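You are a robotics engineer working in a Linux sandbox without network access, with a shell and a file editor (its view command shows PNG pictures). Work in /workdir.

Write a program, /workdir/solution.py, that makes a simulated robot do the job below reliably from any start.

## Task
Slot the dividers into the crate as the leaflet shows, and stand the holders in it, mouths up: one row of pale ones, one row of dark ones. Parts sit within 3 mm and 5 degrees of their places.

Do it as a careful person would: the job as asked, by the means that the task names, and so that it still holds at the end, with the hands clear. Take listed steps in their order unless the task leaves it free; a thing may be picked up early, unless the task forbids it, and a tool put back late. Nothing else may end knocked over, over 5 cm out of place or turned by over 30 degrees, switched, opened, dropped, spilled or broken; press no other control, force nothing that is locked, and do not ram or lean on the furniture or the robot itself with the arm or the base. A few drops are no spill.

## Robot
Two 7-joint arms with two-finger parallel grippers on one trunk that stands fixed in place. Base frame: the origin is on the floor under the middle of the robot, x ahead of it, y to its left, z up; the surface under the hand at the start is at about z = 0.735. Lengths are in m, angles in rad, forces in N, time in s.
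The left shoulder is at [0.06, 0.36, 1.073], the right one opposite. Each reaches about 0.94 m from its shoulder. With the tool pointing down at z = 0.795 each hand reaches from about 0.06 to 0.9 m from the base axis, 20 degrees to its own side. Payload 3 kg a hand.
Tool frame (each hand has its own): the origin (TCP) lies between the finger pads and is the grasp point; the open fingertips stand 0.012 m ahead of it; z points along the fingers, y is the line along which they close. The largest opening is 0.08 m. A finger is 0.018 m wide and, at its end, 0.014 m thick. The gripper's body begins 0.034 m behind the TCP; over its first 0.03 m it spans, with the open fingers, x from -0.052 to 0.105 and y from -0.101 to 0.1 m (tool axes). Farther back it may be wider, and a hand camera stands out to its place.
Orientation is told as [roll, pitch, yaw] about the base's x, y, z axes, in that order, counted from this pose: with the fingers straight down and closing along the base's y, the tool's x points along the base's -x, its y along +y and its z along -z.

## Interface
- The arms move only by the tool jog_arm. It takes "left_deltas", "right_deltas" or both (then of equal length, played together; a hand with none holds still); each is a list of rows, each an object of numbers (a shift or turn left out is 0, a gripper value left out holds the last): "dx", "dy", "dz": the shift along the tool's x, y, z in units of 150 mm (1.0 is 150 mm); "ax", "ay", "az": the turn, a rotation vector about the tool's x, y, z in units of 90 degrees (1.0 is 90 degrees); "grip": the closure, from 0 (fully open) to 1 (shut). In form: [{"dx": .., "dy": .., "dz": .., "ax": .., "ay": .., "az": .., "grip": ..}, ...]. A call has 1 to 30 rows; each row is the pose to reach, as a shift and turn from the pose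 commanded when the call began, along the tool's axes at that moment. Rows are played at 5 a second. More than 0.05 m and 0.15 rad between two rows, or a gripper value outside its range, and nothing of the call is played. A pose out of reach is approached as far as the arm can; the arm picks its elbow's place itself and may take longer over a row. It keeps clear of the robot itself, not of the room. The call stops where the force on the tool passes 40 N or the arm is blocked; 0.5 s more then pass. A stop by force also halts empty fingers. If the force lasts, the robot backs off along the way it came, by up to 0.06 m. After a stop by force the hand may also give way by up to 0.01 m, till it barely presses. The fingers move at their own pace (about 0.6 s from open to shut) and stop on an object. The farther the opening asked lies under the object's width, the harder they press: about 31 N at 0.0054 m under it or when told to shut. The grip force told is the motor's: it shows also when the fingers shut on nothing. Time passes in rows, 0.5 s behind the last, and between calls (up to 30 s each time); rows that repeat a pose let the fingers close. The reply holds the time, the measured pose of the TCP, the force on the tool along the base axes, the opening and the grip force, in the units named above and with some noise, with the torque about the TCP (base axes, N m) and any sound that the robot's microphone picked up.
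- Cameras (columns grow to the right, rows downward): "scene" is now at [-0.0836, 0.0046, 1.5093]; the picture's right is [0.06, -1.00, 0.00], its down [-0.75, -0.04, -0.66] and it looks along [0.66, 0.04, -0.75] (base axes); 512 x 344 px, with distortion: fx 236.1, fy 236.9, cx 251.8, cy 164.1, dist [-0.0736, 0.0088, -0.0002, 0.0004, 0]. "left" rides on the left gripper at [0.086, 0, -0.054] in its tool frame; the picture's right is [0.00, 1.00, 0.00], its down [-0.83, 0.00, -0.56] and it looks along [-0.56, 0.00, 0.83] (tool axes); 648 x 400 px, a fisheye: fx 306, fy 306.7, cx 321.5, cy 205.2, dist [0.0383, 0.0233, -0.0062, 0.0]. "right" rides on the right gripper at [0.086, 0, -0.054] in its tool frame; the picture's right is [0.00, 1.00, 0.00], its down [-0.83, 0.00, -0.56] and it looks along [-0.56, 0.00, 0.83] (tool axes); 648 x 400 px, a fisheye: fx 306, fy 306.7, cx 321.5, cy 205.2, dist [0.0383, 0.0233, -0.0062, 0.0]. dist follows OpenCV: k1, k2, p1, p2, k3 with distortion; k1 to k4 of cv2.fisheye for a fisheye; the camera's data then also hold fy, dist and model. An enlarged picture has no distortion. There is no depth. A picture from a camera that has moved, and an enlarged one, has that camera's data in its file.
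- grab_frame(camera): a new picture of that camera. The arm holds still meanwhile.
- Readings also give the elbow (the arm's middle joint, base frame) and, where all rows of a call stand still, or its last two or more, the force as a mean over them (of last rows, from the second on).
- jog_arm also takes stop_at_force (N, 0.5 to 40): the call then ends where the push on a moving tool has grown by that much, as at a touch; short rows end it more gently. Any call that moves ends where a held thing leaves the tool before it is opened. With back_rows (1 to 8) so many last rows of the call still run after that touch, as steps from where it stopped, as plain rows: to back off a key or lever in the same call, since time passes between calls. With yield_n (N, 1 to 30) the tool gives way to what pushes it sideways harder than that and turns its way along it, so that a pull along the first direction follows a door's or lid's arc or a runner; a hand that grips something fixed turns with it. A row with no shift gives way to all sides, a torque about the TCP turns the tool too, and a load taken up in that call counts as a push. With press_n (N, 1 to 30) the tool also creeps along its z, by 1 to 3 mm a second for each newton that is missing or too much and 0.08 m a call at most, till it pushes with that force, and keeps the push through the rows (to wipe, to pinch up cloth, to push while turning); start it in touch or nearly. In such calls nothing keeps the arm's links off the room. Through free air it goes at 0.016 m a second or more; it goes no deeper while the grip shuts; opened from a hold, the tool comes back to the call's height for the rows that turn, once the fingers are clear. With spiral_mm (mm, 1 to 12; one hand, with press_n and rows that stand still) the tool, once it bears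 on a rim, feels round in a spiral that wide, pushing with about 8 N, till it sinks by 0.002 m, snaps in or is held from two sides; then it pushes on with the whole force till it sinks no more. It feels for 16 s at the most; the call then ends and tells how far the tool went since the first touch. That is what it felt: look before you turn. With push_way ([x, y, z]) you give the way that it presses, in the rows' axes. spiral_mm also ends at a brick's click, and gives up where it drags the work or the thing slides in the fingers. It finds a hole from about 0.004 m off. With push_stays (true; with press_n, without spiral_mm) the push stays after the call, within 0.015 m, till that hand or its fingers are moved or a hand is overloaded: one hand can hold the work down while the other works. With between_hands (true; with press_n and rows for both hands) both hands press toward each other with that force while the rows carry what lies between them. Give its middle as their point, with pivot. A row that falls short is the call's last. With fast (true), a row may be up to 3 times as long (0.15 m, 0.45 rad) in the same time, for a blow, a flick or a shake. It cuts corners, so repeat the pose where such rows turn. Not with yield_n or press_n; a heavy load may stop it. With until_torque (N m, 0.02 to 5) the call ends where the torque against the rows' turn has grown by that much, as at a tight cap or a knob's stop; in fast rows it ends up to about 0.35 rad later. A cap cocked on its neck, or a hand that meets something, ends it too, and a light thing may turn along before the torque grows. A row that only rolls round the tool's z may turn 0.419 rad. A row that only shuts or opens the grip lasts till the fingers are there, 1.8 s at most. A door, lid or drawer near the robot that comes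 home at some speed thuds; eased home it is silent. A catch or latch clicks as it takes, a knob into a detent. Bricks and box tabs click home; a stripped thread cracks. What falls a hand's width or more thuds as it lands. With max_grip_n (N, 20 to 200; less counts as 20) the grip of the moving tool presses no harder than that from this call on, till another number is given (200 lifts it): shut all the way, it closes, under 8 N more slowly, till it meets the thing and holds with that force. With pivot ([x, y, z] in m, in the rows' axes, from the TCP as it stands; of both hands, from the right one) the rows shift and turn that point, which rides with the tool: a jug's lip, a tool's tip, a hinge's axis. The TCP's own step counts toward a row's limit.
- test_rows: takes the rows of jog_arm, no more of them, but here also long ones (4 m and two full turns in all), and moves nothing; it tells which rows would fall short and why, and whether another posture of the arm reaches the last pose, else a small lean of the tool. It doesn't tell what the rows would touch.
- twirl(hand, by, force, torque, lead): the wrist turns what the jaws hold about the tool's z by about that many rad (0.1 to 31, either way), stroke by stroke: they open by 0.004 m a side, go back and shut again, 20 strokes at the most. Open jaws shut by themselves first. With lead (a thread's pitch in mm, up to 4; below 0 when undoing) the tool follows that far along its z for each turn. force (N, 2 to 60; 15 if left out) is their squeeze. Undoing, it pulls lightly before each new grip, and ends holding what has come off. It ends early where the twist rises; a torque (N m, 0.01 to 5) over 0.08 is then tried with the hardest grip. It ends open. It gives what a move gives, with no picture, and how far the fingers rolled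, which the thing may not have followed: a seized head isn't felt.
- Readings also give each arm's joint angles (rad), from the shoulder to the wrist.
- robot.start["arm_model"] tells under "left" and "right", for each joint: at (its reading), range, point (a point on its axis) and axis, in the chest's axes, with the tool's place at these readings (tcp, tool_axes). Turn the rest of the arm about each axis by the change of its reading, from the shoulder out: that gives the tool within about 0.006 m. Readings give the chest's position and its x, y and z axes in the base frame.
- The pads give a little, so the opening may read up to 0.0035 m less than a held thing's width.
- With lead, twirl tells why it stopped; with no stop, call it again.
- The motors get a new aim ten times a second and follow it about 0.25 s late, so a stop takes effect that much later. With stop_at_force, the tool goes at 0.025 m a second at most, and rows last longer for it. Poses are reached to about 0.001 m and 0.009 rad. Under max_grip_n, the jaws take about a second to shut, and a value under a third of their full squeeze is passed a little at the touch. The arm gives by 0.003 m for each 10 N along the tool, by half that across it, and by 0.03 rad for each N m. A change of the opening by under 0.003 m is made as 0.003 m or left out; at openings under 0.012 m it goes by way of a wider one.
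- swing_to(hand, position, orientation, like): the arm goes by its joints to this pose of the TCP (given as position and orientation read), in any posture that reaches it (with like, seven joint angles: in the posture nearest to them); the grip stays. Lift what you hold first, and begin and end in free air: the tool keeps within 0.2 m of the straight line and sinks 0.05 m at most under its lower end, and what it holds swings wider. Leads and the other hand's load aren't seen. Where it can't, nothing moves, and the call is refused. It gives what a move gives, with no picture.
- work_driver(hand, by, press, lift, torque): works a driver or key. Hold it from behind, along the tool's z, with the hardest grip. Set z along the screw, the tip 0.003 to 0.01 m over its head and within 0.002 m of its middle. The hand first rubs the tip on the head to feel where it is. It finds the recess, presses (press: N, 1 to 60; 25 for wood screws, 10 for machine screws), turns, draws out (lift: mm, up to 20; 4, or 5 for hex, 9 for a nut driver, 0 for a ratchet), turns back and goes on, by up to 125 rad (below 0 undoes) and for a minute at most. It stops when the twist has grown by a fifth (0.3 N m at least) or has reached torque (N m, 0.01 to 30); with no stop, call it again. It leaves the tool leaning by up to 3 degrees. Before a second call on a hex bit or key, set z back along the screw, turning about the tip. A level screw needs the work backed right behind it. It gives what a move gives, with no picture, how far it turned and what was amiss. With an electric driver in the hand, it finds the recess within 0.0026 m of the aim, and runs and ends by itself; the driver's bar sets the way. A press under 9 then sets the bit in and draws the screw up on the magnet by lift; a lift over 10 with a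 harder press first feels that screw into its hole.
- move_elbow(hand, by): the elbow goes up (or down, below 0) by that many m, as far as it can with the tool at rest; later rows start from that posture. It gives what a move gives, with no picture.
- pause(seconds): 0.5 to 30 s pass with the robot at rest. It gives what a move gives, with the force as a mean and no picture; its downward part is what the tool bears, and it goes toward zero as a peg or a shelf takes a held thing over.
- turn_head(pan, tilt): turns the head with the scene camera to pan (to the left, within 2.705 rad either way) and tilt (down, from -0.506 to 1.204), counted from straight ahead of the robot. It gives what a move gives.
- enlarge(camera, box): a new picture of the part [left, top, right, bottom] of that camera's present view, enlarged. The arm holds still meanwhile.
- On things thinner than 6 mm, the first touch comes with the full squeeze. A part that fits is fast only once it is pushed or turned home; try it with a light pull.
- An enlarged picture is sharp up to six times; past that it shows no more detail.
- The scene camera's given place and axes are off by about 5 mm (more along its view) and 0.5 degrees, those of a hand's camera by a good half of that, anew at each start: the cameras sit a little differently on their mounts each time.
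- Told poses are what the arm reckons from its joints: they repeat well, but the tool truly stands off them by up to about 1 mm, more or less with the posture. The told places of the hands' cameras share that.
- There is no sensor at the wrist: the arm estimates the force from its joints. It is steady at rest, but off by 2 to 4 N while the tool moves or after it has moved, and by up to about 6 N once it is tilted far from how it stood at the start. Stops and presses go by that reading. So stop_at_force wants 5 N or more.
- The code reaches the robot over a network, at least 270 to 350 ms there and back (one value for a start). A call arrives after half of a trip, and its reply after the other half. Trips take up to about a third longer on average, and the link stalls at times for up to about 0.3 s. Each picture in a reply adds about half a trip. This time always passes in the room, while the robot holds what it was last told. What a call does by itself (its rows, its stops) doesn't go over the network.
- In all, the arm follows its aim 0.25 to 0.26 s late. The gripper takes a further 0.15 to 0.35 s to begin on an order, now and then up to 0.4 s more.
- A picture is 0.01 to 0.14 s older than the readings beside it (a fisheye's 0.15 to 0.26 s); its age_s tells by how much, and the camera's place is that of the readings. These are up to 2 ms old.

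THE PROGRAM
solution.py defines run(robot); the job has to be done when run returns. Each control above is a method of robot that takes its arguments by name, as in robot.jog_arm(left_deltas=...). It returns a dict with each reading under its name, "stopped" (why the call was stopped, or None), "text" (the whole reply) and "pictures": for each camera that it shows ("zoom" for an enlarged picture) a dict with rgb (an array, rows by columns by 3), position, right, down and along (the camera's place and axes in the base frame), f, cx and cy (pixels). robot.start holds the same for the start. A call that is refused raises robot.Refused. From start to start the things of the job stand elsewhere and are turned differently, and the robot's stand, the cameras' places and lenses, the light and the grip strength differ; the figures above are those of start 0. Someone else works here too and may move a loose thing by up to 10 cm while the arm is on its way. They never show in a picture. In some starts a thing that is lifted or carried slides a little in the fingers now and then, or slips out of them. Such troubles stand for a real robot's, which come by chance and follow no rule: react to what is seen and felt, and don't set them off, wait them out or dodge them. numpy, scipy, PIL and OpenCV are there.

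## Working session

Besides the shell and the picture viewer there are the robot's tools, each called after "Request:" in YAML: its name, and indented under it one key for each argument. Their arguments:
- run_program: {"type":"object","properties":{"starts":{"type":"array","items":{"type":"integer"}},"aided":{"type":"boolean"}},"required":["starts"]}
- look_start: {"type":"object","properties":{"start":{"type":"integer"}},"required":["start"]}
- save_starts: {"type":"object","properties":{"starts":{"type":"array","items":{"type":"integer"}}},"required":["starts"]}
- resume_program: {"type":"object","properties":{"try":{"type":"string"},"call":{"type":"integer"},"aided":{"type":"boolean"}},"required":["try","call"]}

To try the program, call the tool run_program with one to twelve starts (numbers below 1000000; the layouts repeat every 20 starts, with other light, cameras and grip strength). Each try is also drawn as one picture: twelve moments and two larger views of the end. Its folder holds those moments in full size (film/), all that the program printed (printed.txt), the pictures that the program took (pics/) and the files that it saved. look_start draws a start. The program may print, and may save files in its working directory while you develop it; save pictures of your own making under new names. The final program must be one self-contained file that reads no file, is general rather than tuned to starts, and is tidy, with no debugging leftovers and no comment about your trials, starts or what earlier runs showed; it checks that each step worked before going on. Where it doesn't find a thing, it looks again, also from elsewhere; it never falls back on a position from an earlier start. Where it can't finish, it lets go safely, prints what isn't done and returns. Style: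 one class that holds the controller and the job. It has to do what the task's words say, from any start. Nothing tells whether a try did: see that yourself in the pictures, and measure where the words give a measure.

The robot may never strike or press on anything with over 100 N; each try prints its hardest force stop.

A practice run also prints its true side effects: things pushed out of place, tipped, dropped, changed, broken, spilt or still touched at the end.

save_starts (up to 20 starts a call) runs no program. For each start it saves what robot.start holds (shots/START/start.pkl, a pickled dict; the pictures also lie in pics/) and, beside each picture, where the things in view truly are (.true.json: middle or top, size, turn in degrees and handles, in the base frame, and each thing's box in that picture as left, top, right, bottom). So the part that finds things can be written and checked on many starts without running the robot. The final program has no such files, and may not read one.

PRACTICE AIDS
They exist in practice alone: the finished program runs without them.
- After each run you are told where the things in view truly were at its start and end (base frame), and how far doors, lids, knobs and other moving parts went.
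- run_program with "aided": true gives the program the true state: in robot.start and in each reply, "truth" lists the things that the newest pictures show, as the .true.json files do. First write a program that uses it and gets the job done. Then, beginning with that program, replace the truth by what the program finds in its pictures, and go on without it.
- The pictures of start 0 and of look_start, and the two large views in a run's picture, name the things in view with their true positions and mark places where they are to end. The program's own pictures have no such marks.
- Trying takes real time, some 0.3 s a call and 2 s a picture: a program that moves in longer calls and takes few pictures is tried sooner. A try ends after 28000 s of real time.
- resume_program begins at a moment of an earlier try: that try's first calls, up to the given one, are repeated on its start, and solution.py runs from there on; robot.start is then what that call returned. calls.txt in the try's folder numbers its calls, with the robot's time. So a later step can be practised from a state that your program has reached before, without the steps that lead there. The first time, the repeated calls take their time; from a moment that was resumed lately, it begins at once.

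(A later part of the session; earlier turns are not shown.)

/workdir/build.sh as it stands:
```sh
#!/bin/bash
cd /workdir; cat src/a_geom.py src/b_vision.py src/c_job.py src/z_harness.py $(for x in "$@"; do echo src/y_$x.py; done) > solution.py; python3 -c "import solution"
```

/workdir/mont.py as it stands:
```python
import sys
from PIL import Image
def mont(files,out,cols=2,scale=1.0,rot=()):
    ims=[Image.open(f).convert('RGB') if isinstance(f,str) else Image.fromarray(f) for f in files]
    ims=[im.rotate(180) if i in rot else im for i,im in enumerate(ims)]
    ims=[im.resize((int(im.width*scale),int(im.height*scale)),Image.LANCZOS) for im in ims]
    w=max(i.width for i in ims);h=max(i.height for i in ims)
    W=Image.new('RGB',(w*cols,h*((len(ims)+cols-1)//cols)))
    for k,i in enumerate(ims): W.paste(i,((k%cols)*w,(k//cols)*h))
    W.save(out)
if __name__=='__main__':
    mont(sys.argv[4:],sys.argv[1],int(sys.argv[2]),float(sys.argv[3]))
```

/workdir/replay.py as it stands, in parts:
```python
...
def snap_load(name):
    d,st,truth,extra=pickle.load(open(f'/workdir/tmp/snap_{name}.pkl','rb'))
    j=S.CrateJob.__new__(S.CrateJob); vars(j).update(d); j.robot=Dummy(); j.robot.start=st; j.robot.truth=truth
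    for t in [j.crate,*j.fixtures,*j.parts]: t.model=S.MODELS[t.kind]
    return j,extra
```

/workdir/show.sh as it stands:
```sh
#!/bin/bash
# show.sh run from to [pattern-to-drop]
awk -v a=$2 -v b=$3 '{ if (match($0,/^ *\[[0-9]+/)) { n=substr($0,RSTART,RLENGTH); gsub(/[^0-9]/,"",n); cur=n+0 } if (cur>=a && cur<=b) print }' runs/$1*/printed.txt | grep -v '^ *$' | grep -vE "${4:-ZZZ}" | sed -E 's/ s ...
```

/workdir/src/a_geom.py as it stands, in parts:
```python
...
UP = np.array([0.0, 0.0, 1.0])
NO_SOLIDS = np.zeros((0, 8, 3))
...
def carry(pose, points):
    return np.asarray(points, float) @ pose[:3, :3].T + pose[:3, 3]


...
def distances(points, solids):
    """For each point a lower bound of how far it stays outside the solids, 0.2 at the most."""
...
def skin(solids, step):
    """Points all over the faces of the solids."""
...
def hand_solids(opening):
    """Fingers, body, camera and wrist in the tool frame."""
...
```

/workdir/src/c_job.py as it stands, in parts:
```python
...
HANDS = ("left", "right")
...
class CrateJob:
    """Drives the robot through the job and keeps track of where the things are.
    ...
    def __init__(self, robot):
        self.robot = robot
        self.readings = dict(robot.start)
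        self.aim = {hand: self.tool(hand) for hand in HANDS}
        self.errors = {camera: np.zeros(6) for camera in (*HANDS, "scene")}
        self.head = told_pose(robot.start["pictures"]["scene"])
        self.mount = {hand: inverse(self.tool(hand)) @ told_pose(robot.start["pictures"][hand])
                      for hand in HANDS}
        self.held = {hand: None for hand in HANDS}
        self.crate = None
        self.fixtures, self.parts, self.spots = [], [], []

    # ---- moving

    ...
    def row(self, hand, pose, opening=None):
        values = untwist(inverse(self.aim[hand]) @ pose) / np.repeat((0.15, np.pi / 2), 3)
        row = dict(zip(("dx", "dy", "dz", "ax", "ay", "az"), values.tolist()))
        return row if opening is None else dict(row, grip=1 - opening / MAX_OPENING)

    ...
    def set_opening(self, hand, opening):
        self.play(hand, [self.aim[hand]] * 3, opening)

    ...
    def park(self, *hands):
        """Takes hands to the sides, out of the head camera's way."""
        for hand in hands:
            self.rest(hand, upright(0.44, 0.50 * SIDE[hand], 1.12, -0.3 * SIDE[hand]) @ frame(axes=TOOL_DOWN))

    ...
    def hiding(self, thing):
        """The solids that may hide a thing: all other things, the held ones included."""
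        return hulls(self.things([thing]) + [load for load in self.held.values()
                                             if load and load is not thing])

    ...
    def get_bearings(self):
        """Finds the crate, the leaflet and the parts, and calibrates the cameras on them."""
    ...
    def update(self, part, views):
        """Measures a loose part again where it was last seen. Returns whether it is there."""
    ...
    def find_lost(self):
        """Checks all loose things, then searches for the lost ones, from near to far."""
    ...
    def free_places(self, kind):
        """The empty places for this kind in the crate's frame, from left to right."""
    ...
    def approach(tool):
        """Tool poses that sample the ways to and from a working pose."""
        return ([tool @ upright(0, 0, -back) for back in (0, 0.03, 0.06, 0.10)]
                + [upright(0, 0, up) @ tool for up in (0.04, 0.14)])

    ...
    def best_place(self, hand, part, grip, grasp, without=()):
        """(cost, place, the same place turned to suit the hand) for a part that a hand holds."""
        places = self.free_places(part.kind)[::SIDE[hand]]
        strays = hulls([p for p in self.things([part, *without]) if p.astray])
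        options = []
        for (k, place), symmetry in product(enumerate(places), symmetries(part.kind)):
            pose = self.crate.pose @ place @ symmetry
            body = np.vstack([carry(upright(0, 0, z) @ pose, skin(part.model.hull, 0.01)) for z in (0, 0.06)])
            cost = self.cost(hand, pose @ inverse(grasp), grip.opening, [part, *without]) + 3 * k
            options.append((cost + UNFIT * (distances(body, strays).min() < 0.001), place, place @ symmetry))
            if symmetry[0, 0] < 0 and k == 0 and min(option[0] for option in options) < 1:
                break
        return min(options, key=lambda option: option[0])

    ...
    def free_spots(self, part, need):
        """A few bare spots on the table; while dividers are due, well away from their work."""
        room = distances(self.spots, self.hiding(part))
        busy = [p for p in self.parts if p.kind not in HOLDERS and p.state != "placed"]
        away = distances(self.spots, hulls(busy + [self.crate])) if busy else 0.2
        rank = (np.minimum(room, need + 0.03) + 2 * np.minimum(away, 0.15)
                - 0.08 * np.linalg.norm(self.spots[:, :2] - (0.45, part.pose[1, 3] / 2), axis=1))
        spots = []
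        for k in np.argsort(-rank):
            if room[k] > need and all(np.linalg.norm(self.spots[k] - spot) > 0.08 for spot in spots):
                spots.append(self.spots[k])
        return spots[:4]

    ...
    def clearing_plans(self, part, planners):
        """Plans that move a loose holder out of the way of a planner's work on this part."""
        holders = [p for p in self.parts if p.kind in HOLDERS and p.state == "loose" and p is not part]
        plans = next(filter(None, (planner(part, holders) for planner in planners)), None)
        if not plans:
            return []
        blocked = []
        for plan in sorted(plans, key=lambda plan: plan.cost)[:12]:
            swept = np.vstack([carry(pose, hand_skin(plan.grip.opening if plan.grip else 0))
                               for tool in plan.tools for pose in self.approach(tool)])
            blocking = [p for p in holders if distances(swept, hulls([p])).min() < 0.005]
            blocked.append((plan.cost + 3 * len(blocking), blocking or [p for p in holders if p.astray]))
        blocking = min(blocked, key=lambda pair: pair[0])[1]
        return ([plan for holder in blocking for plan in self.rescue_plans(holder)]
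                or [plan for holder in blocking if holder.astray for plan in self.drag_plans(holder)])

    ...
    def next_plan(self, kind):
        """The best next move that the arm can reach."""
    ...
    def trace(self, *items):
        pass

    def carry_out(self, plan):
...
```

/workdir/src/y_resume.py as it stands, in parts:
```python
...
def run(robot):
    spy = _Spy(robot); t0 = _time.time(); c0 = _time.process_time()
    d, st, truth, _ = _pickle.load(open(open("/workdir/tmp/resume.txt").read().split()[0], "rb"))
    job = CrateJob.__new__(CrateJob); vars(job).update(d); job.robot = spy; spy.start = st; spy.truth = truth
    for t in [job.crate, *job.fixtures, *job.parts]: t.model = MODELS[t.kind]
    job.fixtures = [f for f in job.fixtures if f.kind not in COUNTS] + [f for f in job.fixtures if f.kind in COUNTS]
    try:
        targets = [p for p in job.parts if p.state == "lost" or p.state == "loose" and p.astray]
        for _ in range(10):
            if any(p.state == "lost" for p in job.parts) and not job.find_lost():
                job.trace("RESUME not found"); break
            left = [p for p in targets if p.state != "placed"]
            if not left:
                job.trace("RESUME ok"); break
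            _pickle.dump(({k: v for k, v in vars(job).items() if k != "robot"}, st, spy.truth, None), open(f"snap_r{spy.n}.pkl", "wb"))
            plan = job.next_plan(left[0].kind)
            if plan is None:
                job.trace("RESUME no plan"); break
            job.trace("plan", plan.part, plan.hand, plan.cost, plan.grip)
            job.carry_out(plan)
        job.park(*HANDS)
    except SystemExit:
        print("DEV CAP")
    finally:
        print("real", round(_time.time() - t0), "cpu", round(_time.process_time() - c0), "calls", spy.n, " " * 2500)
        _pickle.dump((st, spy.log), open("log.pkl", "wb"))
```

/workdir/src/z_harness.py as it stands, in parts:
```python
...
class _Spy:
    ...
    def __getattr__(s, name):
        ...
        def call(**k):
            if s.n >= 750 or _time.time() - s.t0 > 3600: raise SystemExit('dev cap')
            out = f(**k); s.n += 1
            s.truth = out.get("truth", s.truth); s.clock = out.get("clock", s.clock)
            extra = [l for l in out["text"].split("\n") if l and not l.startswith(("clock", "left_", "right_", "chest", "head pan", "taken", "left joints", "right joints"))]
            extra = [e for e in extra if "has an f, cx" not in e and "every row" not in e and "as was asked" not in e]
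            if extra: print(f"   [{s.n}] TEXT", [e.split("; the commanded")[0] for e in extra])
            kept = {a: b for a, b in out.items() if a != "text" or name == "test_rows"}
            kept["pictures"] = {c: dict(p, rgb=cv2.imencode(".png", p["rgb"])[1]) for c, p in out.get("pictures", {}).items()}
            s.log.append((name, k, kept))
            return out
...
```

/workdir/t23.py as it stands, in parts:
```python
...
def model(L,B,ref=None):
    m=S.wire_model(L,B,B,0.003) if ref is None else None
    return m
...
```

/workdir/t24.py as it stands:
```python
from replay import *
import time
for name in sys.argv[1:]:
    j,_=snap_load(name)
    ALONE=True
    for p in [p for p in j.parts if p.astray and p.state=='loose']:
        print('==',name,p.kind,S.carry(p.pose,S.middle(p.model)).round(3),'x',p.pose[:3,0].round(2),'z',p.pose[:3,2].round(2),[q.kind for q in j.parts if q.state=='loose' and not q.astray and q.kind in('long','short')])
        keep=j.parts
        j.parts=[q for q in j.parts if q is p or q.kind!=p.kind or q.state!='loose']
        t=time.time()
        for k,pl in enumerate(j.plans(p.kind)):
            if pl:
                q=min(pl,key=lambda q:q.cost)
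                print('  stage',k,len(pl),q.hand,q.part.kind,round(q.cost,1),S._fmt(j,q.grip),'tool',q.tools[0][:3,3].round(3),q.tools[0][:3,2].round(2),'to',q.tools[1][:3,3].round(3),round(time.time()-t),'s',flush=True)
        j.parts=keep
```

```bash
cd /workdir; python3 - <<'E'
p='src/c_job.py'; s=open(p).read()
def between(a,b,new):
    global s
    i=s.index(a); k=s.index(b,i); s=s[:i]+new+s[k:]
def rep(a,b):
    global s
    assert s.count(a)==1,(a,s.count(a)); s=s.replace(a,b)
between("        blocked = []\n","        return ([plan for holder in blocking",'''        options = []
        for plan in sorted(plans, key=lambda plan: plan.cost)[:12]:
            lane = np.vstack([carry(pose, hand_solids(plan.grip.opening if plan.grip else 0))
                              for tool in plan.tools for pose in self.approach(tool)])
            blocking = [p for p in holders if distances(carry(p.pose, skin(p.model.hull, 0.005)), lane).min() < 0.005]
            options.append((plan.cost + 3 * len(blocking), blocking or [p for p in holders if p.astray], lane))
        _, blocking, self.lane = min(options, key=lambda option: option[0])
''')
rep('''        room = distances(self.spots, self.hiding(part))
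''','''        room = np.minimum(distances(self.spots, self.hiding(part)), distances(self.spots + 0.09 * UP, self.lane))
''')
rep('''        self.fixtures, self.parts, self.spots = [], [], []
''','''        self.fixtures, self.parts, self.spots = [], [], []
        self.lane = NO_SOLIDS                                 # room that has been cleared for a hand
''')
open(p,'w').write(s)
E
sed -i 's/job.robot = spy; spy.start/job.lane = NO_SOLIDS; job.robot = spy; spy.start/' src/y_resume.py; sed -i 's/j.robot=Dummy();/j.lane=S.NO_SOLIDS; j.robot=Dummy();/' replay.py
./build.sh resume; python3 t24.py 13s1_0_1 | sed 's/np.float64//g' | cut -c1-220
```

```text
== 13s1_0_1 long [0.415 0.102 0.754] x [-0.23  0.97  0.1 ] z [ 0.97  0.24 -0.02] ['short', 'short', 'short']
  stage 6 24 left pale 1.0 grip[[0.0, -31.0, 100.0] z[0.0, 0.05, -1.0] w5 sk0.0] tool [0.409 0.432 0.836] [-0.04 -0.03 -1.  ] to [0.494 0.48  0.836] 16 s
```

Request:
resume_program:
  try: "013_start1"
  call: 69
  aided: true

```text
start 1: the program ran to its end; ended at 482 s after 119 calls; force stops 0; side effects: none; picture: runs/015_start1/film.png
truly, at the start (base frame, m): carrying crate middle [0.534, 0.105, 0.77], turned -78.0 degrees; long divider middle [0.385, 0.1, 0.772], turned -90.0 degrees; short divider middle [0.59, -0.15, 0.772], turned 0.0 degrees; short divider middle [0.59, -0.205, 0.772], turned 0.0 degrees; short divider middle [0.59, -0.26, 0.772], turned 0.0 degrees; bare holder middle [0.382, 0.415, 0.794], turned -55.0 degrees; bare holder middle [0.591, 0.5, 0.794], turned -144.0 degrees; bare holder middle [0.684, 0.37, 0.794], turned -87.0 degrees; bare holder middle [0.643, -0.358, 0.794], turned 32.0 degrees; stained holder middle [0.387, 0.573, 0.794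], turned 71.0 degrees; stained holder middle [0.558, 0.39, 0.794], turned -71.0 degrees; stained holder middle [0.714, 0.473, 0.794], turned 28.0 degrees; stained holder middle [0.385, -0.22, 0.794], turned -137.0 degrees; leaflet middle [0.857, 0.082, 0.868], turned -106.0 degrees
truly, at the end (base frame, m): carrying crate middle [0.534, 0.105, 0.77], turned -78.0 degrees; long divider middle [0.535, 0.105, 0.772], turned -78.0 degrees; short divider middle [0.59, -0.15, 0.772], turned 0.0 degrees; short divider middle [0.59, -0.205, 0.772], turned 0.0 degrees; short divider middle [0.59, -0.26, 0.772], turned 0.0 degrees; bare holder middle [0.462, 0.48, 0.794], turned 0.0 degrees; bare holder middle [0.591, 0.5, 0.794], turned -144.0 degrees; bare holder middle [0.684, 0.37, 0.794], turned -87.0 degrees; bare holder middle [0.643, -0.358, 0.794], turned 32.0 degrees; stained holder middle [0.387, 0.573, 0.794], turned 71.0 degrees; stained holder middle [0.558, 0.39, 0.794], turned -71.0 degrees; stained holder middle [0.714, 0.473, 0.794], turned 28.0 degrees; stained holder middle [0.385, -0.22, 0.794], turned -137.0 degrees
```

```bash
cd /workdir; W=170 ./show.sh 015_start1 0 300 "update|  fits|crate" | head -70
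```

```text
[2] plan pale(0.383,0.415,0.794 y34.6 l0.0 err 1.2,-0.3,0.0 -0.4d t0) left 1.0375 grip[[0.0,-31.0,100.0] z[0.0,0.05,-1.0] w5 sk0.0]
[6] descended 0.0003
[7] gripped pale(0.384,0.414,0.794 y34.9 l0.0 err 23.6,87.0,0.0 -7.1d t0) 0.00 0.0050
[19] standing pale(0.361,0.327,0.794 y42.1 l0.0 err 0.7,-0.1,0.0 0.1d t0)
[21] plan pale(0.361,0.327,0.794 y42.1 l0.0 err 0.7,-0.1,0.0 0.1d t0) left 1.0435 grip[[0.0,-31.0,100.0] z[0.0,0.05,-1.0] w5 sk0.0]
[25] descended 0.0008
[26] gripped pale(0.360,0.326,0.794 y42.2 l0.0 err -0.7,-0.3,0.0 0.2d t0) 0.00 0.0050
[31] load pale( err 1.8,-0.2,1.0 -0.0d t0) 0.69 m[0.4,0.3,-0.5,0.1,3.1,-2.9]
[34] set down m[-0.2,-0.2,1.0,-0.3,-3.2,-0.5]
[38] plan long(0.414,0.103,0.754 y103.6 l91.5 err 0.2,-0.0,0.3 -0.4d t91) left 3.0265 None
[43] drag m[0.2,0.3,3.6,-2.0,-2.0,-0.2]
[44] dragged m[0.4,-0.5,12.5,-0.0,-2.0,-0.2]
[66] fits 0.84 0.84 0.84 0.84 0.84 0.84 0.84 0.84 0.84 0.84 0.84 0.84 0.84 0.84 0.84 0.84 0.84 0.84 0.84 0.84 0.84 0.42 0.84 0.54
[66] fits 0.84 0.62 0.84 0.62 0.84 0.62 0.84 0.62
[66] fallen long(0.405,0.142,0.758 y104.0 l94.7 err 1.2,-1.7,-0.2 -0.0d t94) fit[s0.84 n1388]
[68] plan long(0.405,0.142,0.758 y104.0 l94.7 err 1.2,-1.7,-0.2 -0.0d t94) left 4.5814 grip[[144.0,5.0,29.0] z[-0.3,-0.96,0.0] w58 sk0.0 taker0.0]
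[73] descended 0.0005
[74] gripped long(0.405,0.143,0.758 y104.0 l94.6 err 0.3,-0.9,0.4 -0.0d t94) 0.05 0.0580
[82] load long( err 0.4,-0.1,0.2 -0.3d t46) 0.83 m[0.6,0.0,-0.7,4.8,3.4,3.9]
[87] gripped long(0.409,0.006,1.021 y-0.3 l46.2 err 0.0,-0.2,0.2 -0.3d t46) 0.00 0.0060
[94] load long( err 0.3,0.2,0.7 -0.3d t0) 0.81 m[0.8,0.1,0.1,6.3,1.1,0.2]
[94] off m[2.7,1.2,0.6]
[98] load long( err 0.9,0.2,0.9 -0.4d t0) 0.85 m[0.8,0.0,0.2,11.2,1.1,1.9]
[98] off m[2.4,0.1,0.6]
[102] load long( err 0.8,1.0,0.7 -0.4d t0) 0.84 m[0.8,0.1,0.1,7.5,1.5,1.2]
[102] off m[0.8,0.5,0.8]
[106] load long( err 0.4,0.3,0.3 -0.4d t0) 0.85 m[0.8,0.1,0.3,8.3,1.9,1.0]
[106] off m[0.5,0.4,1.1]
[107] lowered 0.05 0.00 [0.5,1.4,2.1]
[110] load long( err 1.1,0.5,0.3 -0.3d t1) 0.86 m[0.8,0.1,0.1,6.1,0.3,0.7]
[111] lowered 0 0.00 [-0.5,-0.9,7.0]
[114] load long( err 0.5,0.7,0.5 -0.2d t0) 0.80 m[0.8,0.0,0.6,7.6,3.7,1.3]
[117] check long(0.535,0.105,0.772 y101.8 l0.0 err 0.1,0.5,0.0 -0.2d t0) fit[s0.95 n237] m[-0.1,0.1,0.0,0.0,0.0,0.4]
[117] RESUME ok
real 457 cpu 180 calls 119                                                                                                                                                
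```

View /workdir/runs/015_start1/film.png

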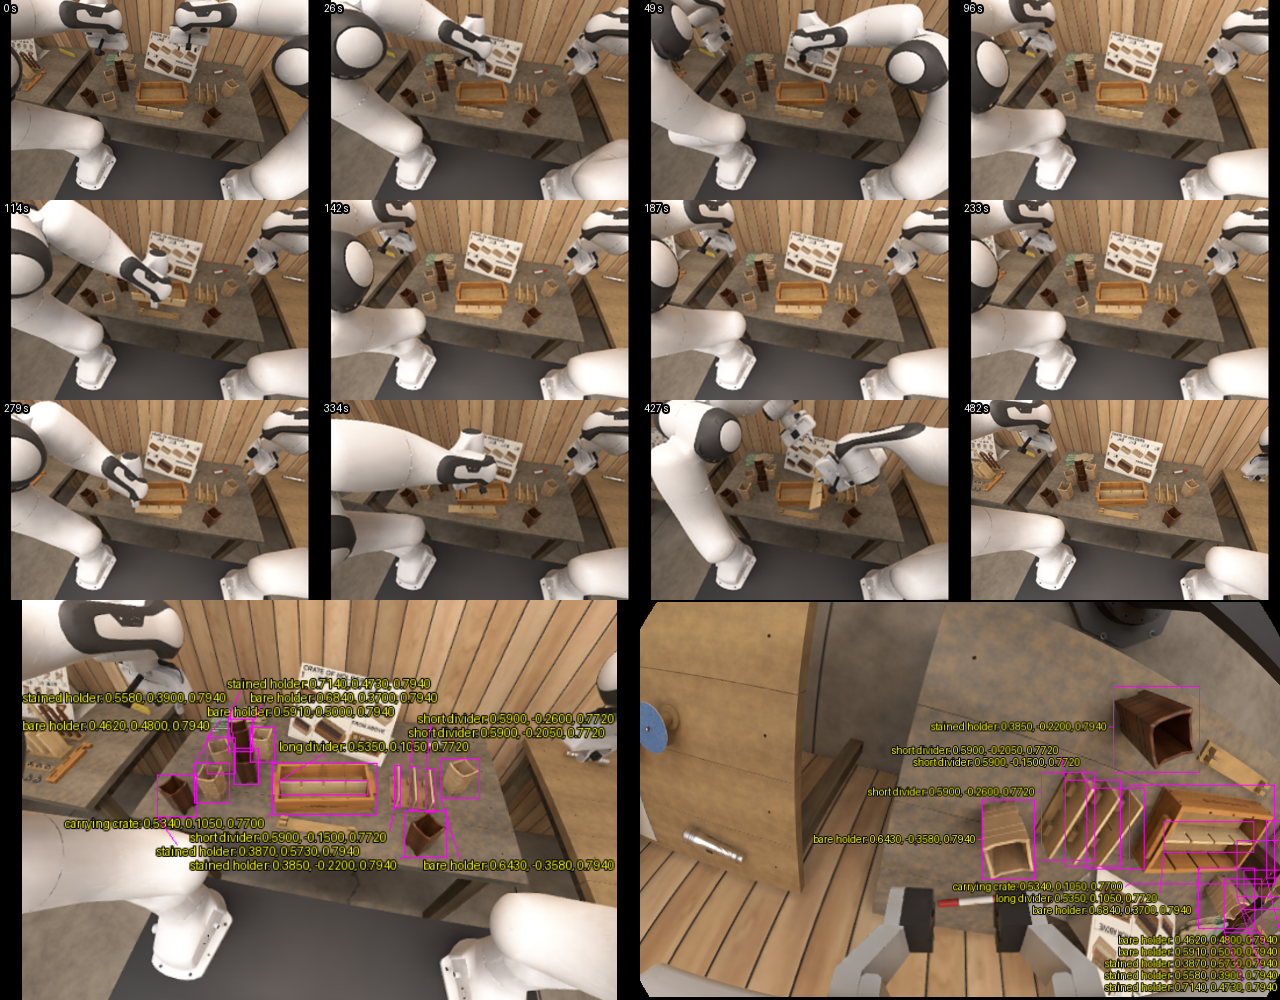

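```bash
cd /workdir; cat > src/y_drill.py <<'E'

# dev: lets parts fall on purpose at some point of the carry, to practise the recovery
_rng = None
_play = CrateJob.play
def _play_drop(job, hand, poses, opening=None, **options):
    load = job.held[hand]
    if load and job.drop_at is not None and not options and opening is None and load.grip.width < 0.01:
        path = np.cumsum(np.linalg.norm(np.diff([job.aim[hand][:3, 3]] + [p[:3, 3] for p in poses], axis=0), axis=1))
        k = int(np.searchsorted(path, job.drop_at))
        if k < min(len(poses), 26):
            poses = poses[:k + 2]
            rows = [job.row(hand, p, 0.02 if i >= k - 1 else None) for i, p in enumerate(poses + [poses[-1]] * 2)]
            job.readings.update(job.robot.jog_arm(**{hand + "_deltas": rows})); job.aim[hand] = job.tool(hand)
            job.drop_at = None
            job.set_opening(hand, 0); job.trace("DROP", job.tool(hand)[:3, 3])
            return False
        job.drop_at -= path[-1]
    return _play(job, hand, poses, opening, **options)
CrateJob.play = _play_drop
def _snap(job):
    _pickle.dump(({k: v for k, v in vars(job).items() if k != "robot"}, dict(job.robot.start), job.robot.truth, None), open(f"snap_{job.robot.n}.pkl", "wb"))
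def _drill(job):
    global _rng
    _rng = np.random.default_rng(int(abs(job.robot.start["left_position"][0]) * 1e4) + DRILL_SEED)
    job.drop_at = None
    job.get_bearings()
    for k, kind in enumerate(DRILL):
        job.drop_at = _rng.uniform(*DRILL_RANGE) if kind.endswith("!") else None
        kind = kind.rstrip("!"); dropped = job.drop_at is not None
        before = len(job.free_places(kind)); why = "tries"
        for _ in range(9):
            if any(p.state == "lost" for p in job.parts):
                _snap(job)
                if not job.find_lost():
                    why = "not found"; break
            if len(job.free_places(kind)) < before and not any(p.astray and p.kind == kind and p.state == "loose" for p in job.parts):
                why = None; break
            if any(p.astray and p.state == "loose" for p in job.parts): _snap(job)
            plan = job.next_plan(kind)
            if plan is None:
                why = "no plan"; break
            job.trace("plan", plan.part, plan.hand, plan.cost, plan.grip, "goal" * (plan.goal is not None))
            job.carry_out(plan)
        if dropped or why: job.trace("DRILL", k, kind, why or "ok")
        if why: break
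    job.park(*HANDS)
CrateJob.run = _drill
DRILL, DRILL_SEED, DRILL_RANGE = ("long!", "short!", "short", "short!", "pale!", "pale", "pale!"), 0, (0.15, 0.33)
E
sed -i 's/s.n >= 750 or _time.time() - s.t0 > 3600/s.n >= 900 or _time.time() - s.t0 > 3300/' src/z_harness.py; ./build.sh drill
```

```text
(no output)
```

Request:
run_program:
  starts: [3,6,11,16,25,38]
  aided: true

```text
start 3: the program ran to its end; ended at 850 s after 334 calls; force stops 0; side effects: none; picture: runs/016_start3/film.png
truly, at the start (base frame, m): carrying crate middle [0.646, 0.077, 0.77], turned -78.0 degrees; long divider middle [0.435, 0.1, 0.772], turned -90.0 degrees; short divider middle [0.64, -0.15, 0.772], turned 0.0 degrees; short divider middle [0.64, -0.205, 0.772], turned 0.0 degrees; short divider middle [0.64, -0.26, 0.772], turned 0.0 degrees; bare holder middle [0.568, 0.329, 0.794], turned -168.0 degrees; bare holder middle [0.589, 0.484, 0.794], turned 74.0 degrees; bare holder middle [0.67, 0.333, 0.794], turned 12.0 degrees; bare holder middle [0.459, -0.345, 0.794], turned -157.0 degrees; stained holder middle [0.455, 0.581, 0.794], turned -78.0 degrees; stained holder middle [0.435, 0.43, 0.794], turned -32.0 degrees; stained holder middle [0.724, 0.499, 0.794], turned 163.0 degrees; stained holder middle [0.456, -0.157, 0.794], turned 95.0 degrees
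truly, at the end (base frame, m): carrying crate middle [0.646, 0.077, 0.77], turned -78.0 degrees; long divider middle [0.646, 0.077, 0.772], turned -78.0 degrees; short divider middle [0.647, 0.078, 0.772], turned 12.0 degrees; short divider middle [0.662, 0.003, 0.772], turned 12.0 degrees; short divider middle [0.631, 0.151, 0.772], turned 12.0 degrees; bare holder middle [0.634, 0.576, 0.794], turned 180.0 degrees; bare holder middle [0.589, 0.484, 0.794], turned 74.0 degrees; bare holder middle [0.67, 0.333, 0.794], turned 12.0 degrees; bare holder middle [0.459, -0.345, 0.794], turned -157.0 degrees; stained holder middle [0.455, 0.581, 0.794], turned -78.0 degrees; stained holder middle [0.433, 0.474, 0.794], turned 179.0 degrees; stained holder middle [0.724, 0.499, 0.794], turned 163.0 degrees; stained holder middle [0.456, -0.157, 0.794], turned 95.0 degrees

start 6: the program ran to its end; ended at 1381 s after 727 calls; force stops 0; side effects: none; picture: runs/016_start6/film.png
truly, at the start (base frame, m): carrying crate middle [0.49, 0.068, 0.77], turned -80.0 degrees; long divider middle [0.335, 0.1, 0.772], turned -90.0 degrees; short divider middle [0.54, -0.15, 0.772], turned 0.0 degrees; short divider middle [0.54, -0.205, 0.772], turned 0.0 degrees; short divider middle [0.54, -0.26, 0.772], turned 0.0 degrees; bare holder middle [0.765, 0.326, 0.794], turned -126.0 degrees; bare holder middle [0.577, 0.448, 0.794], turned -85.0 degrees; bare holder middle [0.538, 0.321, 0.794], turned -40.0 degrees; bare holder middle [0.394, -0.254, 0.794], turned -25.0 degrees; stained holder middle [0.347, 0.482, 0.794], turned -15.0 degrees; stained holder middle [0.405, 0.351, 0.794], turned -104.0 degrees; stained holder middle [0.585,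 0.588, 0.794], turned -34.0 degrees; stained holder middle [0.699, -0.322, 0.794], turned -55.0 degrees; leaflet middle [0.798, 0.038, 0.868], turned -85.0 degrees
truly, at the end (base frame, m):

start 11: the program ran to its end; ended at 644 s after 238 calls; force stops 0; side effects: none; picture: runs/016_start11/film.png
truly, at the start (base frame, m): carrying crate middle [0.513, -0.024, 0.77], turned -91.0 degrees; long divider middle [0.385, -0.05, 0.772], turned -90.0 degrees; short divider middle [0.59, -0.3, 0.772], turned 0.0 degrees; short divider middle [0.59, -0.355, 0.772], turned 0.0 degrees; short divider middle [0.59, -0.41, 0.772], turned 0.0 degrees; bare holder middle [0.36, 0.195, 0.794], turned 73.0 degrees; bare holder middle [0.525, 0.38, 0.794], turned -41.0 degrees; bare holder middle [0.715, 0.11, 0.794], turned -8.0 degrees; bare holder middle [0.404, -0.455, 0.794], turned -42.0 degrees; stained holder middle [0.38, 0.313, 0.794], turned 135.0 degrees; stained holder middle [0.575, 0.234, 0.794], turned -72.0 degrees; stained holder middle [0.716, 0.336, 0.794], turned -65.0 degrees; stained holder middle [0.677, -0.118, 0.794], turned 118.0 degrees; leaflet middle [0.87, -0.117, 0.868], turned -91.0 degrees
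truly, at the end (base frame, m): carrying crate middle [0.519, 0.048, 0.77], turned -96.0 degrees; long divider middle [0.519, 0.049, 0.772], turned -96.0 degrees; short divider middle [0.59, -0.3, 0.772], turned 0.0 degrees; short divider middle [0.549, -0.179, 0.738], turned -14.0 degrees; short divider middle [0.511, -0.027, 0.772], turned -6.0 degrees; bare holder middle [0.36, 0.195, 0.794], turned 73.0 degrees; bare holder middle [0.525, 0.38, 0.794], turned -41.0 degrees; bare holder middle [0.715, 0.11, 0.794], turned -8.0 degrees; bare holder middle [0.404, -0.455, 0.794], turned -42.0 degrees; stained holder middle [0.38, 0.313, 0.794], turned 135.0 degrees; stained holder middle [0.574, 0.254, 0.794], turned -90.0 degrees; stained holder middle [0.716, 0.336, 0.794], turned -65.0 degrees; stained holder middle [0.677, -0.118, 0.794], turned 118.0 degrees

start 16: the program ran to its end; ended at 1065 s after 403 calls; force stops 1, the hardest at 40 N; side effects: none; picture: runs/016_start16/film.png
truly, at the start (base frame, m): carrying crate middle [0.512, 0.061, 0.77], turned -90.0 degrees; long divider middle [0.385, 0.05, 0.772], turned -90.0 degrees; short divider middle [0.59, -0.2, 0.772], turned 0.0 degrees; short divider middle [0.59, -0.255, 0.772], turned 0.0 degrees; short divider middle [0.59, -0.31, 0.772], turned 0.0 degrees; bare holder middle [0.418, 0.308, 0.794], turned -163.0 degrees; bare holder middle [0.517, 0.501, 0.794], turned -71.0 degrees; bare holder middle [0.736, 0.274, 0.794], turned 101.0 degrees; bare holder middle [0.442, -0.396, 0.794], turned 170.0 degrees; stained holder middle [0.397, 0.477, 0.794], turned 57.0 degrees; stained holder middle [0.56, 0.309, 0.794], turned 47.0 degrees; stained holder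 middle [0.679, 0.401, 0.794], turned -97.0 degrees; stained holder middle [0.442, -0.284, 0.794], turned 71.0 degrees; leaflet middle [0.843, -0.037, 0.868], turned -81.0 degrees
truly, at the end (base frame, m): carrying crate middle [0.512, 0.061, 0.77], turned -90.0 degrees; long divider middle [0.512, 0.062, 0.772], turned -90.0 degrees; short divider middle [0.638, -0.118, 0.742], turned 31.0 degrees; short divider middle [0.511, -0.014, 0.772], turned 180.0 degrees; short divider middle [0.512, 0.062, 0.772], turned 180.0 degrees; bare holder middle [0.626, 0.503, 0.794], turned 135.0 degrees; bare holder middle [0.517, 0.501, 0.794], turned -71.0 degrees; bare holder middle [0.736, 0.274, 0.794], turned 101.0 degrees; bare holder middle [0.442, -0.396, 0.794], turned 170.0 degrees; stained holder middle [0.397, 0.477, 0.794], turned 57.0 degrees; stained holder middle [0.385, -0.177, 0.794], turned -45.0 degrees; stained holder middle [0.679, 0.401, 0.794], turned -97.0 degrees; stained holder middle [0.544, -0.398, 0.794], turned 0.0 degrees

start 25: the program ran to its end; ended at 927 s after 357 calls; force stops 2, the hardest at 40 N; side effects: none; picture: runs/016_start25/film.png
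truly, at the start (base frame, m): carrying crate middle [0.525, -0.098, 0.77], turned -91.0 degrees; long divider middle [0.335, -0.1, 0.772], turned -90.0 degrees; short divider middle [0.54, -0.35, 0.772], turned 0.0 degrees; short divider middle [0.54, -0.405, 0.772], turned 0.0 degrees; short divider middle [0.54, -0.46, 0.772], turned 0.0 degrees; bare holder middle [0.364, 0.204, 0.794], turned 99.0 degrees; bare holder middle [0.554, 0.256, 0.794], turned 66.0 degrees; bare holder middle [0.579, 0.141, 0.794], turned -172.0 degrees; bare holder middle [0.421, -0.541, 0.794], turned -168.0 degrees; stained holder middle [0.357, 0.361, 0.794], turned -78.0 degrees; stained holder middle [0.466, 0.138, 0.794], turned -80.0 degrees; stained holder middle [0.693, 0.283, 0.794], turned -65.0 degrees; stained holder middle [0.374, -0.356, 0.794], turned 99.0 degrees; leaflet middle [0.821, -0.065, 0.868], turned -83.0 degrees; work gloves middle [0.852, 0.348, 0.748], turned -78.0 degrees
truly, at the end (base frame, m): carrying crate middle [0.525, -0.098, 0.77], turned -91.0 degrees; long divider middle [0.525, -0.098, 0.772], turned -91.0 degrees; short divider middle [0.523, -0.174, 0.772], turned 179.0 degrees; short divider middle [0.541, -0.404, 0.772], turned 0.0 degrees; short divider middle [0.529, -0.425, 0.766], turned 0.0 degrees; bare holder middle [0.475, 0.359, 0.794], turned 90.0 degrees; bare holder middle [0.554, 0.256, 0.794], turned 66.0 degrees; bare holder middle [0.579, 0.141, 0.794], turned -172.0 degrees; bare holder middle [0.421, -0.541, 0.794], turned -168.0 degrees; stained holder middle [0.357, 0.361, 0.794], turned -78.0 degrees; stained holder middle [0.595, 0.359, 0.794], turned -90.0 degrees; stained holder middle [0.693, 0.283, 0.794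], turned -65.0 degrees; stained holder middle [0.416, 0.238, 0.794], turned -135.0 degrees

start 38: the program ran to its end; ended at 843 s after 408 calls; force stops 0; side effects: none; picture: runs/016_start38/film.png
truly, at the start (base frame, m): carrying crate middle [0.51, 0.105, 0.77], turned -86.0 degrees; long divider middle [0.385, 0.15, 0.772], turned -90.0 degrees; short divider middle [0.59, -0.1, 0.772], turned 0.0 degrees; short divider middle [0.59, -0.155, 0.772], turned 0.0 degrees; short divider middle [0.59, -0.21, 0.772], turned 0.0 degrees; bare holder middle [0.417, 0.414, 0.794], turned 2.0 degrees; bare holder middle [0.499, 0.563, 0.794], turned -59.0 degrees; bare holder middle [0.697, 0.332, 0.794], turned 169.0 degrees; bare holder middle [0.382, -0.173, 0.794], turned 82.0 degrees; stained holder middle [0.383, 0.595, 0.794], turned 169.0 degrees; stained holder middle [0.519, 0.432, 0.794], turned -74.0 degrees; stained holder middle [0.655, 0.477, 0.794], turned -64.0 degrees; stained holder middle [0.638, -0.319, 0.794], turned 177.0 degrees
truly, at the end (base frame, m): carrying crate middle [0.514, 0.053, 0.805], turned -105.0 degrees; long divider middle [0.384, 0.151, 0.772], turned -90.0 degrees; short divider middle [0.59, -0.101, 0.772], turned 0.0 degrees; short divider middle [0.59, -0.155, 0.772], turned 0.0 degrees; short divider middle [0.59, -0.21, 0.772], turned 0.0 degrees; bare holder middle [0.417, 0.414, 0.794], turned 2.0 degrees; bare holder middle [0.499, 0.563, 0.794], turned -59.0 degrees; bare holder middle [0.697, 0.332, 0.794], turned 169.0 degrees; bare holder middle [0.382, -0.173, 0.794], turned 82.0 degrees; stained holder middle [0.383, 0.595, 0.794], turned 169.0 degrees; stained holder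 middle [0.519, 0.432, 0.794], turned -74.0 degrees; stained holder middle [0.655, 0.477, 0.794], turned -64.0 degrees; stained holder middle [0.638, -0.319, 0.794], turned 177.0 degrees
```

```bash
cd /workdir; for s in 38 11 3; do echo "== $s"; W=165 ./show.sh 016_start$s/../016_start$s 36 2000 "update|  fits|crate|load|off |lowered|descended|TRUTH|row 1'|fall short|check|gripped|thud|set down" 2>/dev/null| head -40; done
```

```text
== 38
[37] plan long(0.385,0.150,0.772 y89.9 l0.0 err 0.2,-0.4,0.0 -0.1d t0) left 2.0927 grip[[0.0,0.0,49.0] z[0.0,0.0,-1.0] w6 sk0] 
[50] DROP m[510.0,103.8,890.2]
[51] lost long(0.510,0.104,0.910 y-86.3 l0.2 err -0.5,0.1,138.1 -0.3d t0) 0.0000
[73] fits 0.79 0.34 0.31 0.62 0.31 0.79 0.32 0.45 0.36 0.75 0.30 0.79 0.62 0.68 0.26 0.36 0.57 0.30 0.47 0.28 0.30 0.42 0.27 0.27
[73] fits 
[84] fits 0.80 0.35 0.52 0.63 0.30 0.32 0.35 0.61 0.54 0.47 0.67 0.63 0.37 0.48 0.36 0.49 0.30 0.50 0.69 0.54 0.36 0.52 0.61 0.36
[84] fits 0.63 0.70 0.48 0.43
[84] fallen long(0.514,0.105,0.773 y93.4 l169.4 err 4.4,0.8,1.0 -0.6d t0) fit[s0.63 n1243]
[86] plan long(0.514,0.105,0.773 y93.4 l169.4 err 4.4,0.8,1.0 -0.6d t0) left 4.2405 grip[[45.0,0.0,9.0] z[0.0,0.0,1.0] w6 sk0 taker0.0] goal
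[141] plan long(0.385,0.148,0.772 y90.0 l0.0 s0.76) left 2.0929 grip[[0.0,0.0,49.0] z[0.0,0.0,-1.0] w6 sk0] 
[179] plan long(0.387,0.151,0.772 y-90.2 l0.0 err 0.7,1.9,0.0 -0.2d t177) left 2.1251 grip[[0.0,0.0,49.0] z[0.0,0.0,-1.0] w6 sk0] 
[217] plan long(0.388,0.153,0.772 y-90.1 l0.0 err 2.3,2.6,0.0 -0.1d t177) left 2.4549 grip[[0.0,0.0,49.0] z[0.0,0.0,-1.0] w6 sk0] 
[255] plan long(0.383,0.152,0.772 y-90.0 l0.0 err -1.1,2.2,0.0 0.0d t177) left 1.8839 grip[[0.0,0.0,49.0] z[0.0,0.0,-1.0] w6 sk0] 
[292] plan long(0.385,0.153,0.772 y-90.1 l0.0 err -1.0,2.8,0.0 -0.1d t178) left 2.0917 grip[[0.0,0.0,49.0] z[0.0,0.0,-1.0] w6 sk0] 
[330] plan long(0.386,0.151,0.772 y-90.0 l0.0 err 0.9,2.7,0.0 -0.0d t180) left 2.0927 grip[[0.0,0.0,49.0] z[0.0,0.0,-1.0] w6 sk0] 
[368] plan long(0.386,0.151,0.772 y-90.0 l0.0 err 1.0,2.2,0.0 -0.0d t180) left 2.0925 grip[[0.0,0.0,49.0] z[0.0,0.0,-1.0] w6 sk0] 
[405] DRILL 0 long tries
real 2008 cpu 447 calls 408
== 11
[37] plan long(0.385,-0.050,0.772 y90.1 l0.0 err 0.4,0.2,0.0 0.1d t0) right 1.1825 grip[[0.0,0.0,49.0] z[0.0,0.0,-1.0] w6 sk0] 
[46] DROP m[462.7,-35.0,929.5]
[47] lost long(0.463,-0.035,0.910 y89.2 l0.2 err -22.4,1.0,131.5 -0.8d t90) 0.0000
[69] fits 0.78 0.59 0.77 0.31 0.78 0.47 0.59 0.37 0.59 0.45 0.42 0.34 0.59 0.36 0.35 0.41 0.33 0.40 0.59 0.38 0.33 0.59 0.33 0.34
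[69] fits 0.76 0.58 0.76 0.58 0.77 0.58 0.58 0.76
[69] fallen long(0.486,-0.035,0.779 y90.1 l90.8 err 1.0,1.1,0.8 0.1d t90) fit[s0.77 n1417]
[71] plan long(0.486,-0.035,0.779 y90.1 l90.8 err 1.0,1.1,0.8 0.1d t90) right 9.4068 grip[[144.0,-14.0,29.0] z[-0.3,0.96,0.0] w58 sk0.0 taker0.0] goal
   [93] TEXT ['stopped in row 11 (right hand): the held thing left the tool']
[93] lost long(0.252,-0.281,0.941 y-0.5 l46.0 err -229.0,-238.1,149.9 -67.5d t85) 0.0036
[105] standing dark(0.575,0.254,0.794 y0.3 l0.0 err 0.6,0.2,0.0 0.3d t0)
   [109] TEXT ["right hand out of reach,approached as far as the arm can: row 9 (row 9: the arm would meet the robot's body; short by 0.005 m and 0.157 rad)"]
   [111] TEXT ["right hand out of reach,approached as far as the arm can: row 2 (row 2: the arm would meet the robot's body; short by 0.002 m and 0.122 rad)"]
[116] fits 0.40 0.44 0.45 0.45 0.24 0.39 0.33 0.35 0.36 0.41 0.36 0.38 0.31 0.28 0.31 0.37 0.45 0.36 0.24 0.37 0.32 0.29 0.22 0.22
[116] fits 0.45 0.44 0.45 0.44 0.46 0.44 0.44 0.45
[127] fits 0.42 0.40 0.29 0.24 0.26 0.22 0.26 0.24 0.55 0.30 0.28 0.22 0.30 0.33 0.31 0.28 0.37 0.25 0.28 0.55 0.30 0.37 0.23 0.26
[127] fits 0.54 0.71 0.54 0.71 0.33 0.31 0.30 0.29
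[127] fallen long(0.481,-0.042,0.791 y-113.2 l85.4 err 0.2,1.0,-0.5 -0.2d t85) fit[s0.71 n1407]
[129] plan long(0.481,-0.042,0.791 y-113.2 l85.4 err 0.2,1.0,-0.5 -0.2d t85) right 12.0940 grip[[-110.0,0.0,49.0] z[0.0,0.0,-1.0] w6 sk0.75] 
[167] DRILL 0 long ok
[168] plan short(0.591,-0.355,0.772 y0.0 l0.0 err 0.7,0.1,0.0 0.0d t0) right 2.5361 grip[[-20.0,0.0,49.0] z[0.0,0.0,-1.0] w6 sk0] 
[177] DROP m[514.5,-124.6,929.0]
[178] lost short(0.535,-0.126,0.910 y-4.3 l0.3 err -14.4,52.9,172.2 9.7d t90) 0.0000
[201] fits 0.82 0.70 0.81 0.82 0.70 0.39 0.82 0.70 0.70 0.81 0.32 0.82 0.70 0.22 0.82 0.82 0.24 0.81 0.70 0.35 0.70 0.82 0.70 0.71
[201] fits 0.81 0.70 0.81 0.70 0.81 0.70 0.81 0.70
[201] fallen short(0.550,-0.179,0.737 y166.4 l90.4 err 1.5,-0.1,-0.5 0.4d t90) fit[s0.81 n861]
[203] plan short(0.591,-0.410,0.772 y0.0 l0.0 err 0.8,0.0,0.0 0.0d t0) right 2.5400 grip[[-20.0,0.0,49.0] z[0.0,0.0,-1.0] w6 sk0] 
[236] DRILL 1 short no plan
real 2047 cpu 677 calls 238
== 3
[37] plan long(0.435,0.100,0.772 y90.1 l0.0 err -0.1,0.3,0.0 0.1d t0) left 1.2364 grip[[0.0,0.0,49.0] z[0.0,0.0,-1.0] w6 sk0] 
[46] DROP m[525.4,90.1,929.1]
[47] lost long(0.525,0.090,0.909 y-85.0 l0.2 err 18.4,-4.8,171.1 -0.0d t90) 0.0000
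[68] standing dark(0.455,0.581,0.794 y12.4 l0.0 err 0.5,-0.3,0.0 0.4d t0)
[79] fits 0.86 0.86 0.85 0.86 0.86 0.86 0.39 0.86 0.31 0.86 0.64 0.85 0.86 0.85 0.63 0.27 0.52 0.86 0.86 0.85 0.39 0.86 0.85 0.85
[79] fits 0.86 0.63 0.86 0.63 0.86 0.63 0.86 0.63
[79] fallen long(0.507,0.095,0.737 y94.7 l89.8 err -0.2,0.2,-0.6 -0.3d t90) fit[s0.86 n1368]
[81] plan dark(0.435,0.430,0.794 y58.0 l0.0 err -0.1,0.4,0.0 0.0d t0) left 1.0790 grip[[0.0,-31.0,100.0] z[0.0,0.05,-1.0] w5 sk0.0] goal
[98] plan pale(0.568,0.330,0.794 y12.7 l0.0 err -0.2,0.5,0.0 0.7d t0) left 1.1610 grip[[0.0,-31.0,100.0] z[0.0,0.05,-1.0] w5 sk0.0] goal
[115] plan long(0.507,0.095,0.737 y94.7 l89.8 err -0.2,0.2,-0.6 -0.3d t90) left 5.3406 None goal
[120] drag m[-2.6,-0.4,-4.8,4.0,-6.0,2.7]
[121] dragged m[-3.5,1.0,-5.1,1.7,-5.0,0.9]
[144] fits 0.86 0.86 0.86 0.86 0.86 0.86 0.65 0.86 0.35 0.37 0.77 0.86 0.86 0.86 0.86 0.65 0.86 0.35 0.86 0.60 0.78 0.33 0.86 0.86
[144] fits 0.86 0.65 0.86 0.65 0.86 0.65 0.86 0.65
[144] fallen long(0.502,0.137,0.738 y94.8 l89.8 err -0.6,-0.3,-0.5 -0.2d t90) fit[s0.86 n1488]
[146] plan long(0.502,0.137,0.738 y94.8 l89.8 err -0.6,-0.3,-0.5 -0.2d t90) left 7.5391 grip[[140.0,10.0,29.0] z[0.0,-1.0,0.0] w58 sk0.0 taker0.0] goal
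[190] DRILL 0 long ok
[191] plan short(0.640,-0.260,0.772 y-0.0 l0.0 err 0.5,0.0,0.0 -0.0d t0) right 2.6933 grip[[-20.0,0.0,49.0] z[0.0,0.0,-1.0] w6 sk0] 
[200] DROP m[628.2,-162.4,929.3]
[201] lost short(0.648,-0.161,0.909 y4.6 l0.1 err 8.1,-10.8,137.3 4.6d t0) 0.0000
[222] fits 0.87 0.87 0.87 0.88 0.37 0.87 0.87 0.87 0.42 0.87 0.75 0.42 0.31 0.87 0.46 0.29 0.75 0.87 0.32 0.38 0.87 0.38 0.87 0.42
[222] fits 0.87 0.75 0.87 0.75 0.87 0.75 0.87 0.75
[222] fallen short(0.651,-0.243,0.764 y179.0 l90.6 err -0.5,0.1,0.5 -0.0d t90) fit[s0.87 n715]
[224] plan short(0.639,-0.202,0.772 y0.0 l0.0 err -1.4,2.4,0.0 0.0d t4) right 2.7206 grip[[-20.0,0.0,49.0] z[0.0,0.0,-1.0] w6 sk0] 
[251] plan short(0.651,-0.243,0.764 y179.0 l90.6 err -0.5,0.1,0.5 -0.0d t90) right 6.9904 grip[[60.0,-1.0,28.0] z[0.0,1.0,0.06] w58 sk0.0 taker-0.045] goal
[256] plan short(0.651,-0.243,0.764 y179.0 l89.9 err -1.2,0.1,0.3 -0.0d t90) right 7.2464 grip[[64.0,-5.0,29.0] z[-0.3,0.96,0.0] w58 sk0.0 taker-0.02] goal
[300] DRILL 1 short ok
[302] plan short(0.640,-0.150,0.772 y0.0 l0.0 err 0.0,0.3,0.0 0.0d t0) right 2.8930 grip[[-20.0,0.0,49.0] z[0.0,0.0,-1.0] w6 sk0] 
[332] DRILL 3 short no plan
real 2189 cpu 552 calls 334
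[37] plan long(0.385,0.150,0.772 y89.9 l0.0 err 0.2,-0.4,0.0 -0.1d t0) left 2.0927 grip[[0.0,0.0,49.0] z[0.0,0.0,-1.0] w6 sk0] 
[50] DROP m[510.0,103.8,890.2]
[51] lost long(0.510,0.104,0.910 y-86.3 l0.2 err -0.5,0.1,138.1 -0.3d t0) 0.0000
[73] fits 0.79 0.34 0.31 0.62 0.31 0.79 0.32 0.45 0.36 0.75 0.30 0.79 0.62 0.68 0.26 0.36 0.57 0.30 0.47 0.28 0.30 0.42 0.27 0.27
[73] fits 
[84] fits 0.80 0.35 0.52 0.63 0.30 0.32 0.35 0.61 0.54 0.47 0.67 0.63 0.37 0.48 0.36 0.49 0.30 0.50 0.69 0.54 0.36 0.52 0.61 0.36
[84] fits 0.63 0.70 0.48 0.43
[84] fallen long(0.514,0.105,0.773 y93.4 l169.4 err 4.4,0.8,1.0 -0.6d t0) fit[s0.63 n1243]
[86] plan long(0.514,0.105,0.773 y93.4 l169.4 err 4.4,0.8,1.0 -0.6d t0) left 4.2405 grip[[45.0,0.0,9.0] z[0.0,0.0,1.0] w6 sk0 taker0.0] goal
[141] plan long(0.385,0.148,0.772 y90.0 l0.0 s0.76) left 2.0929 grip[[0.0,0.0,49.0] z[0.0,0.0,-1.0] w6 sk0] 
```

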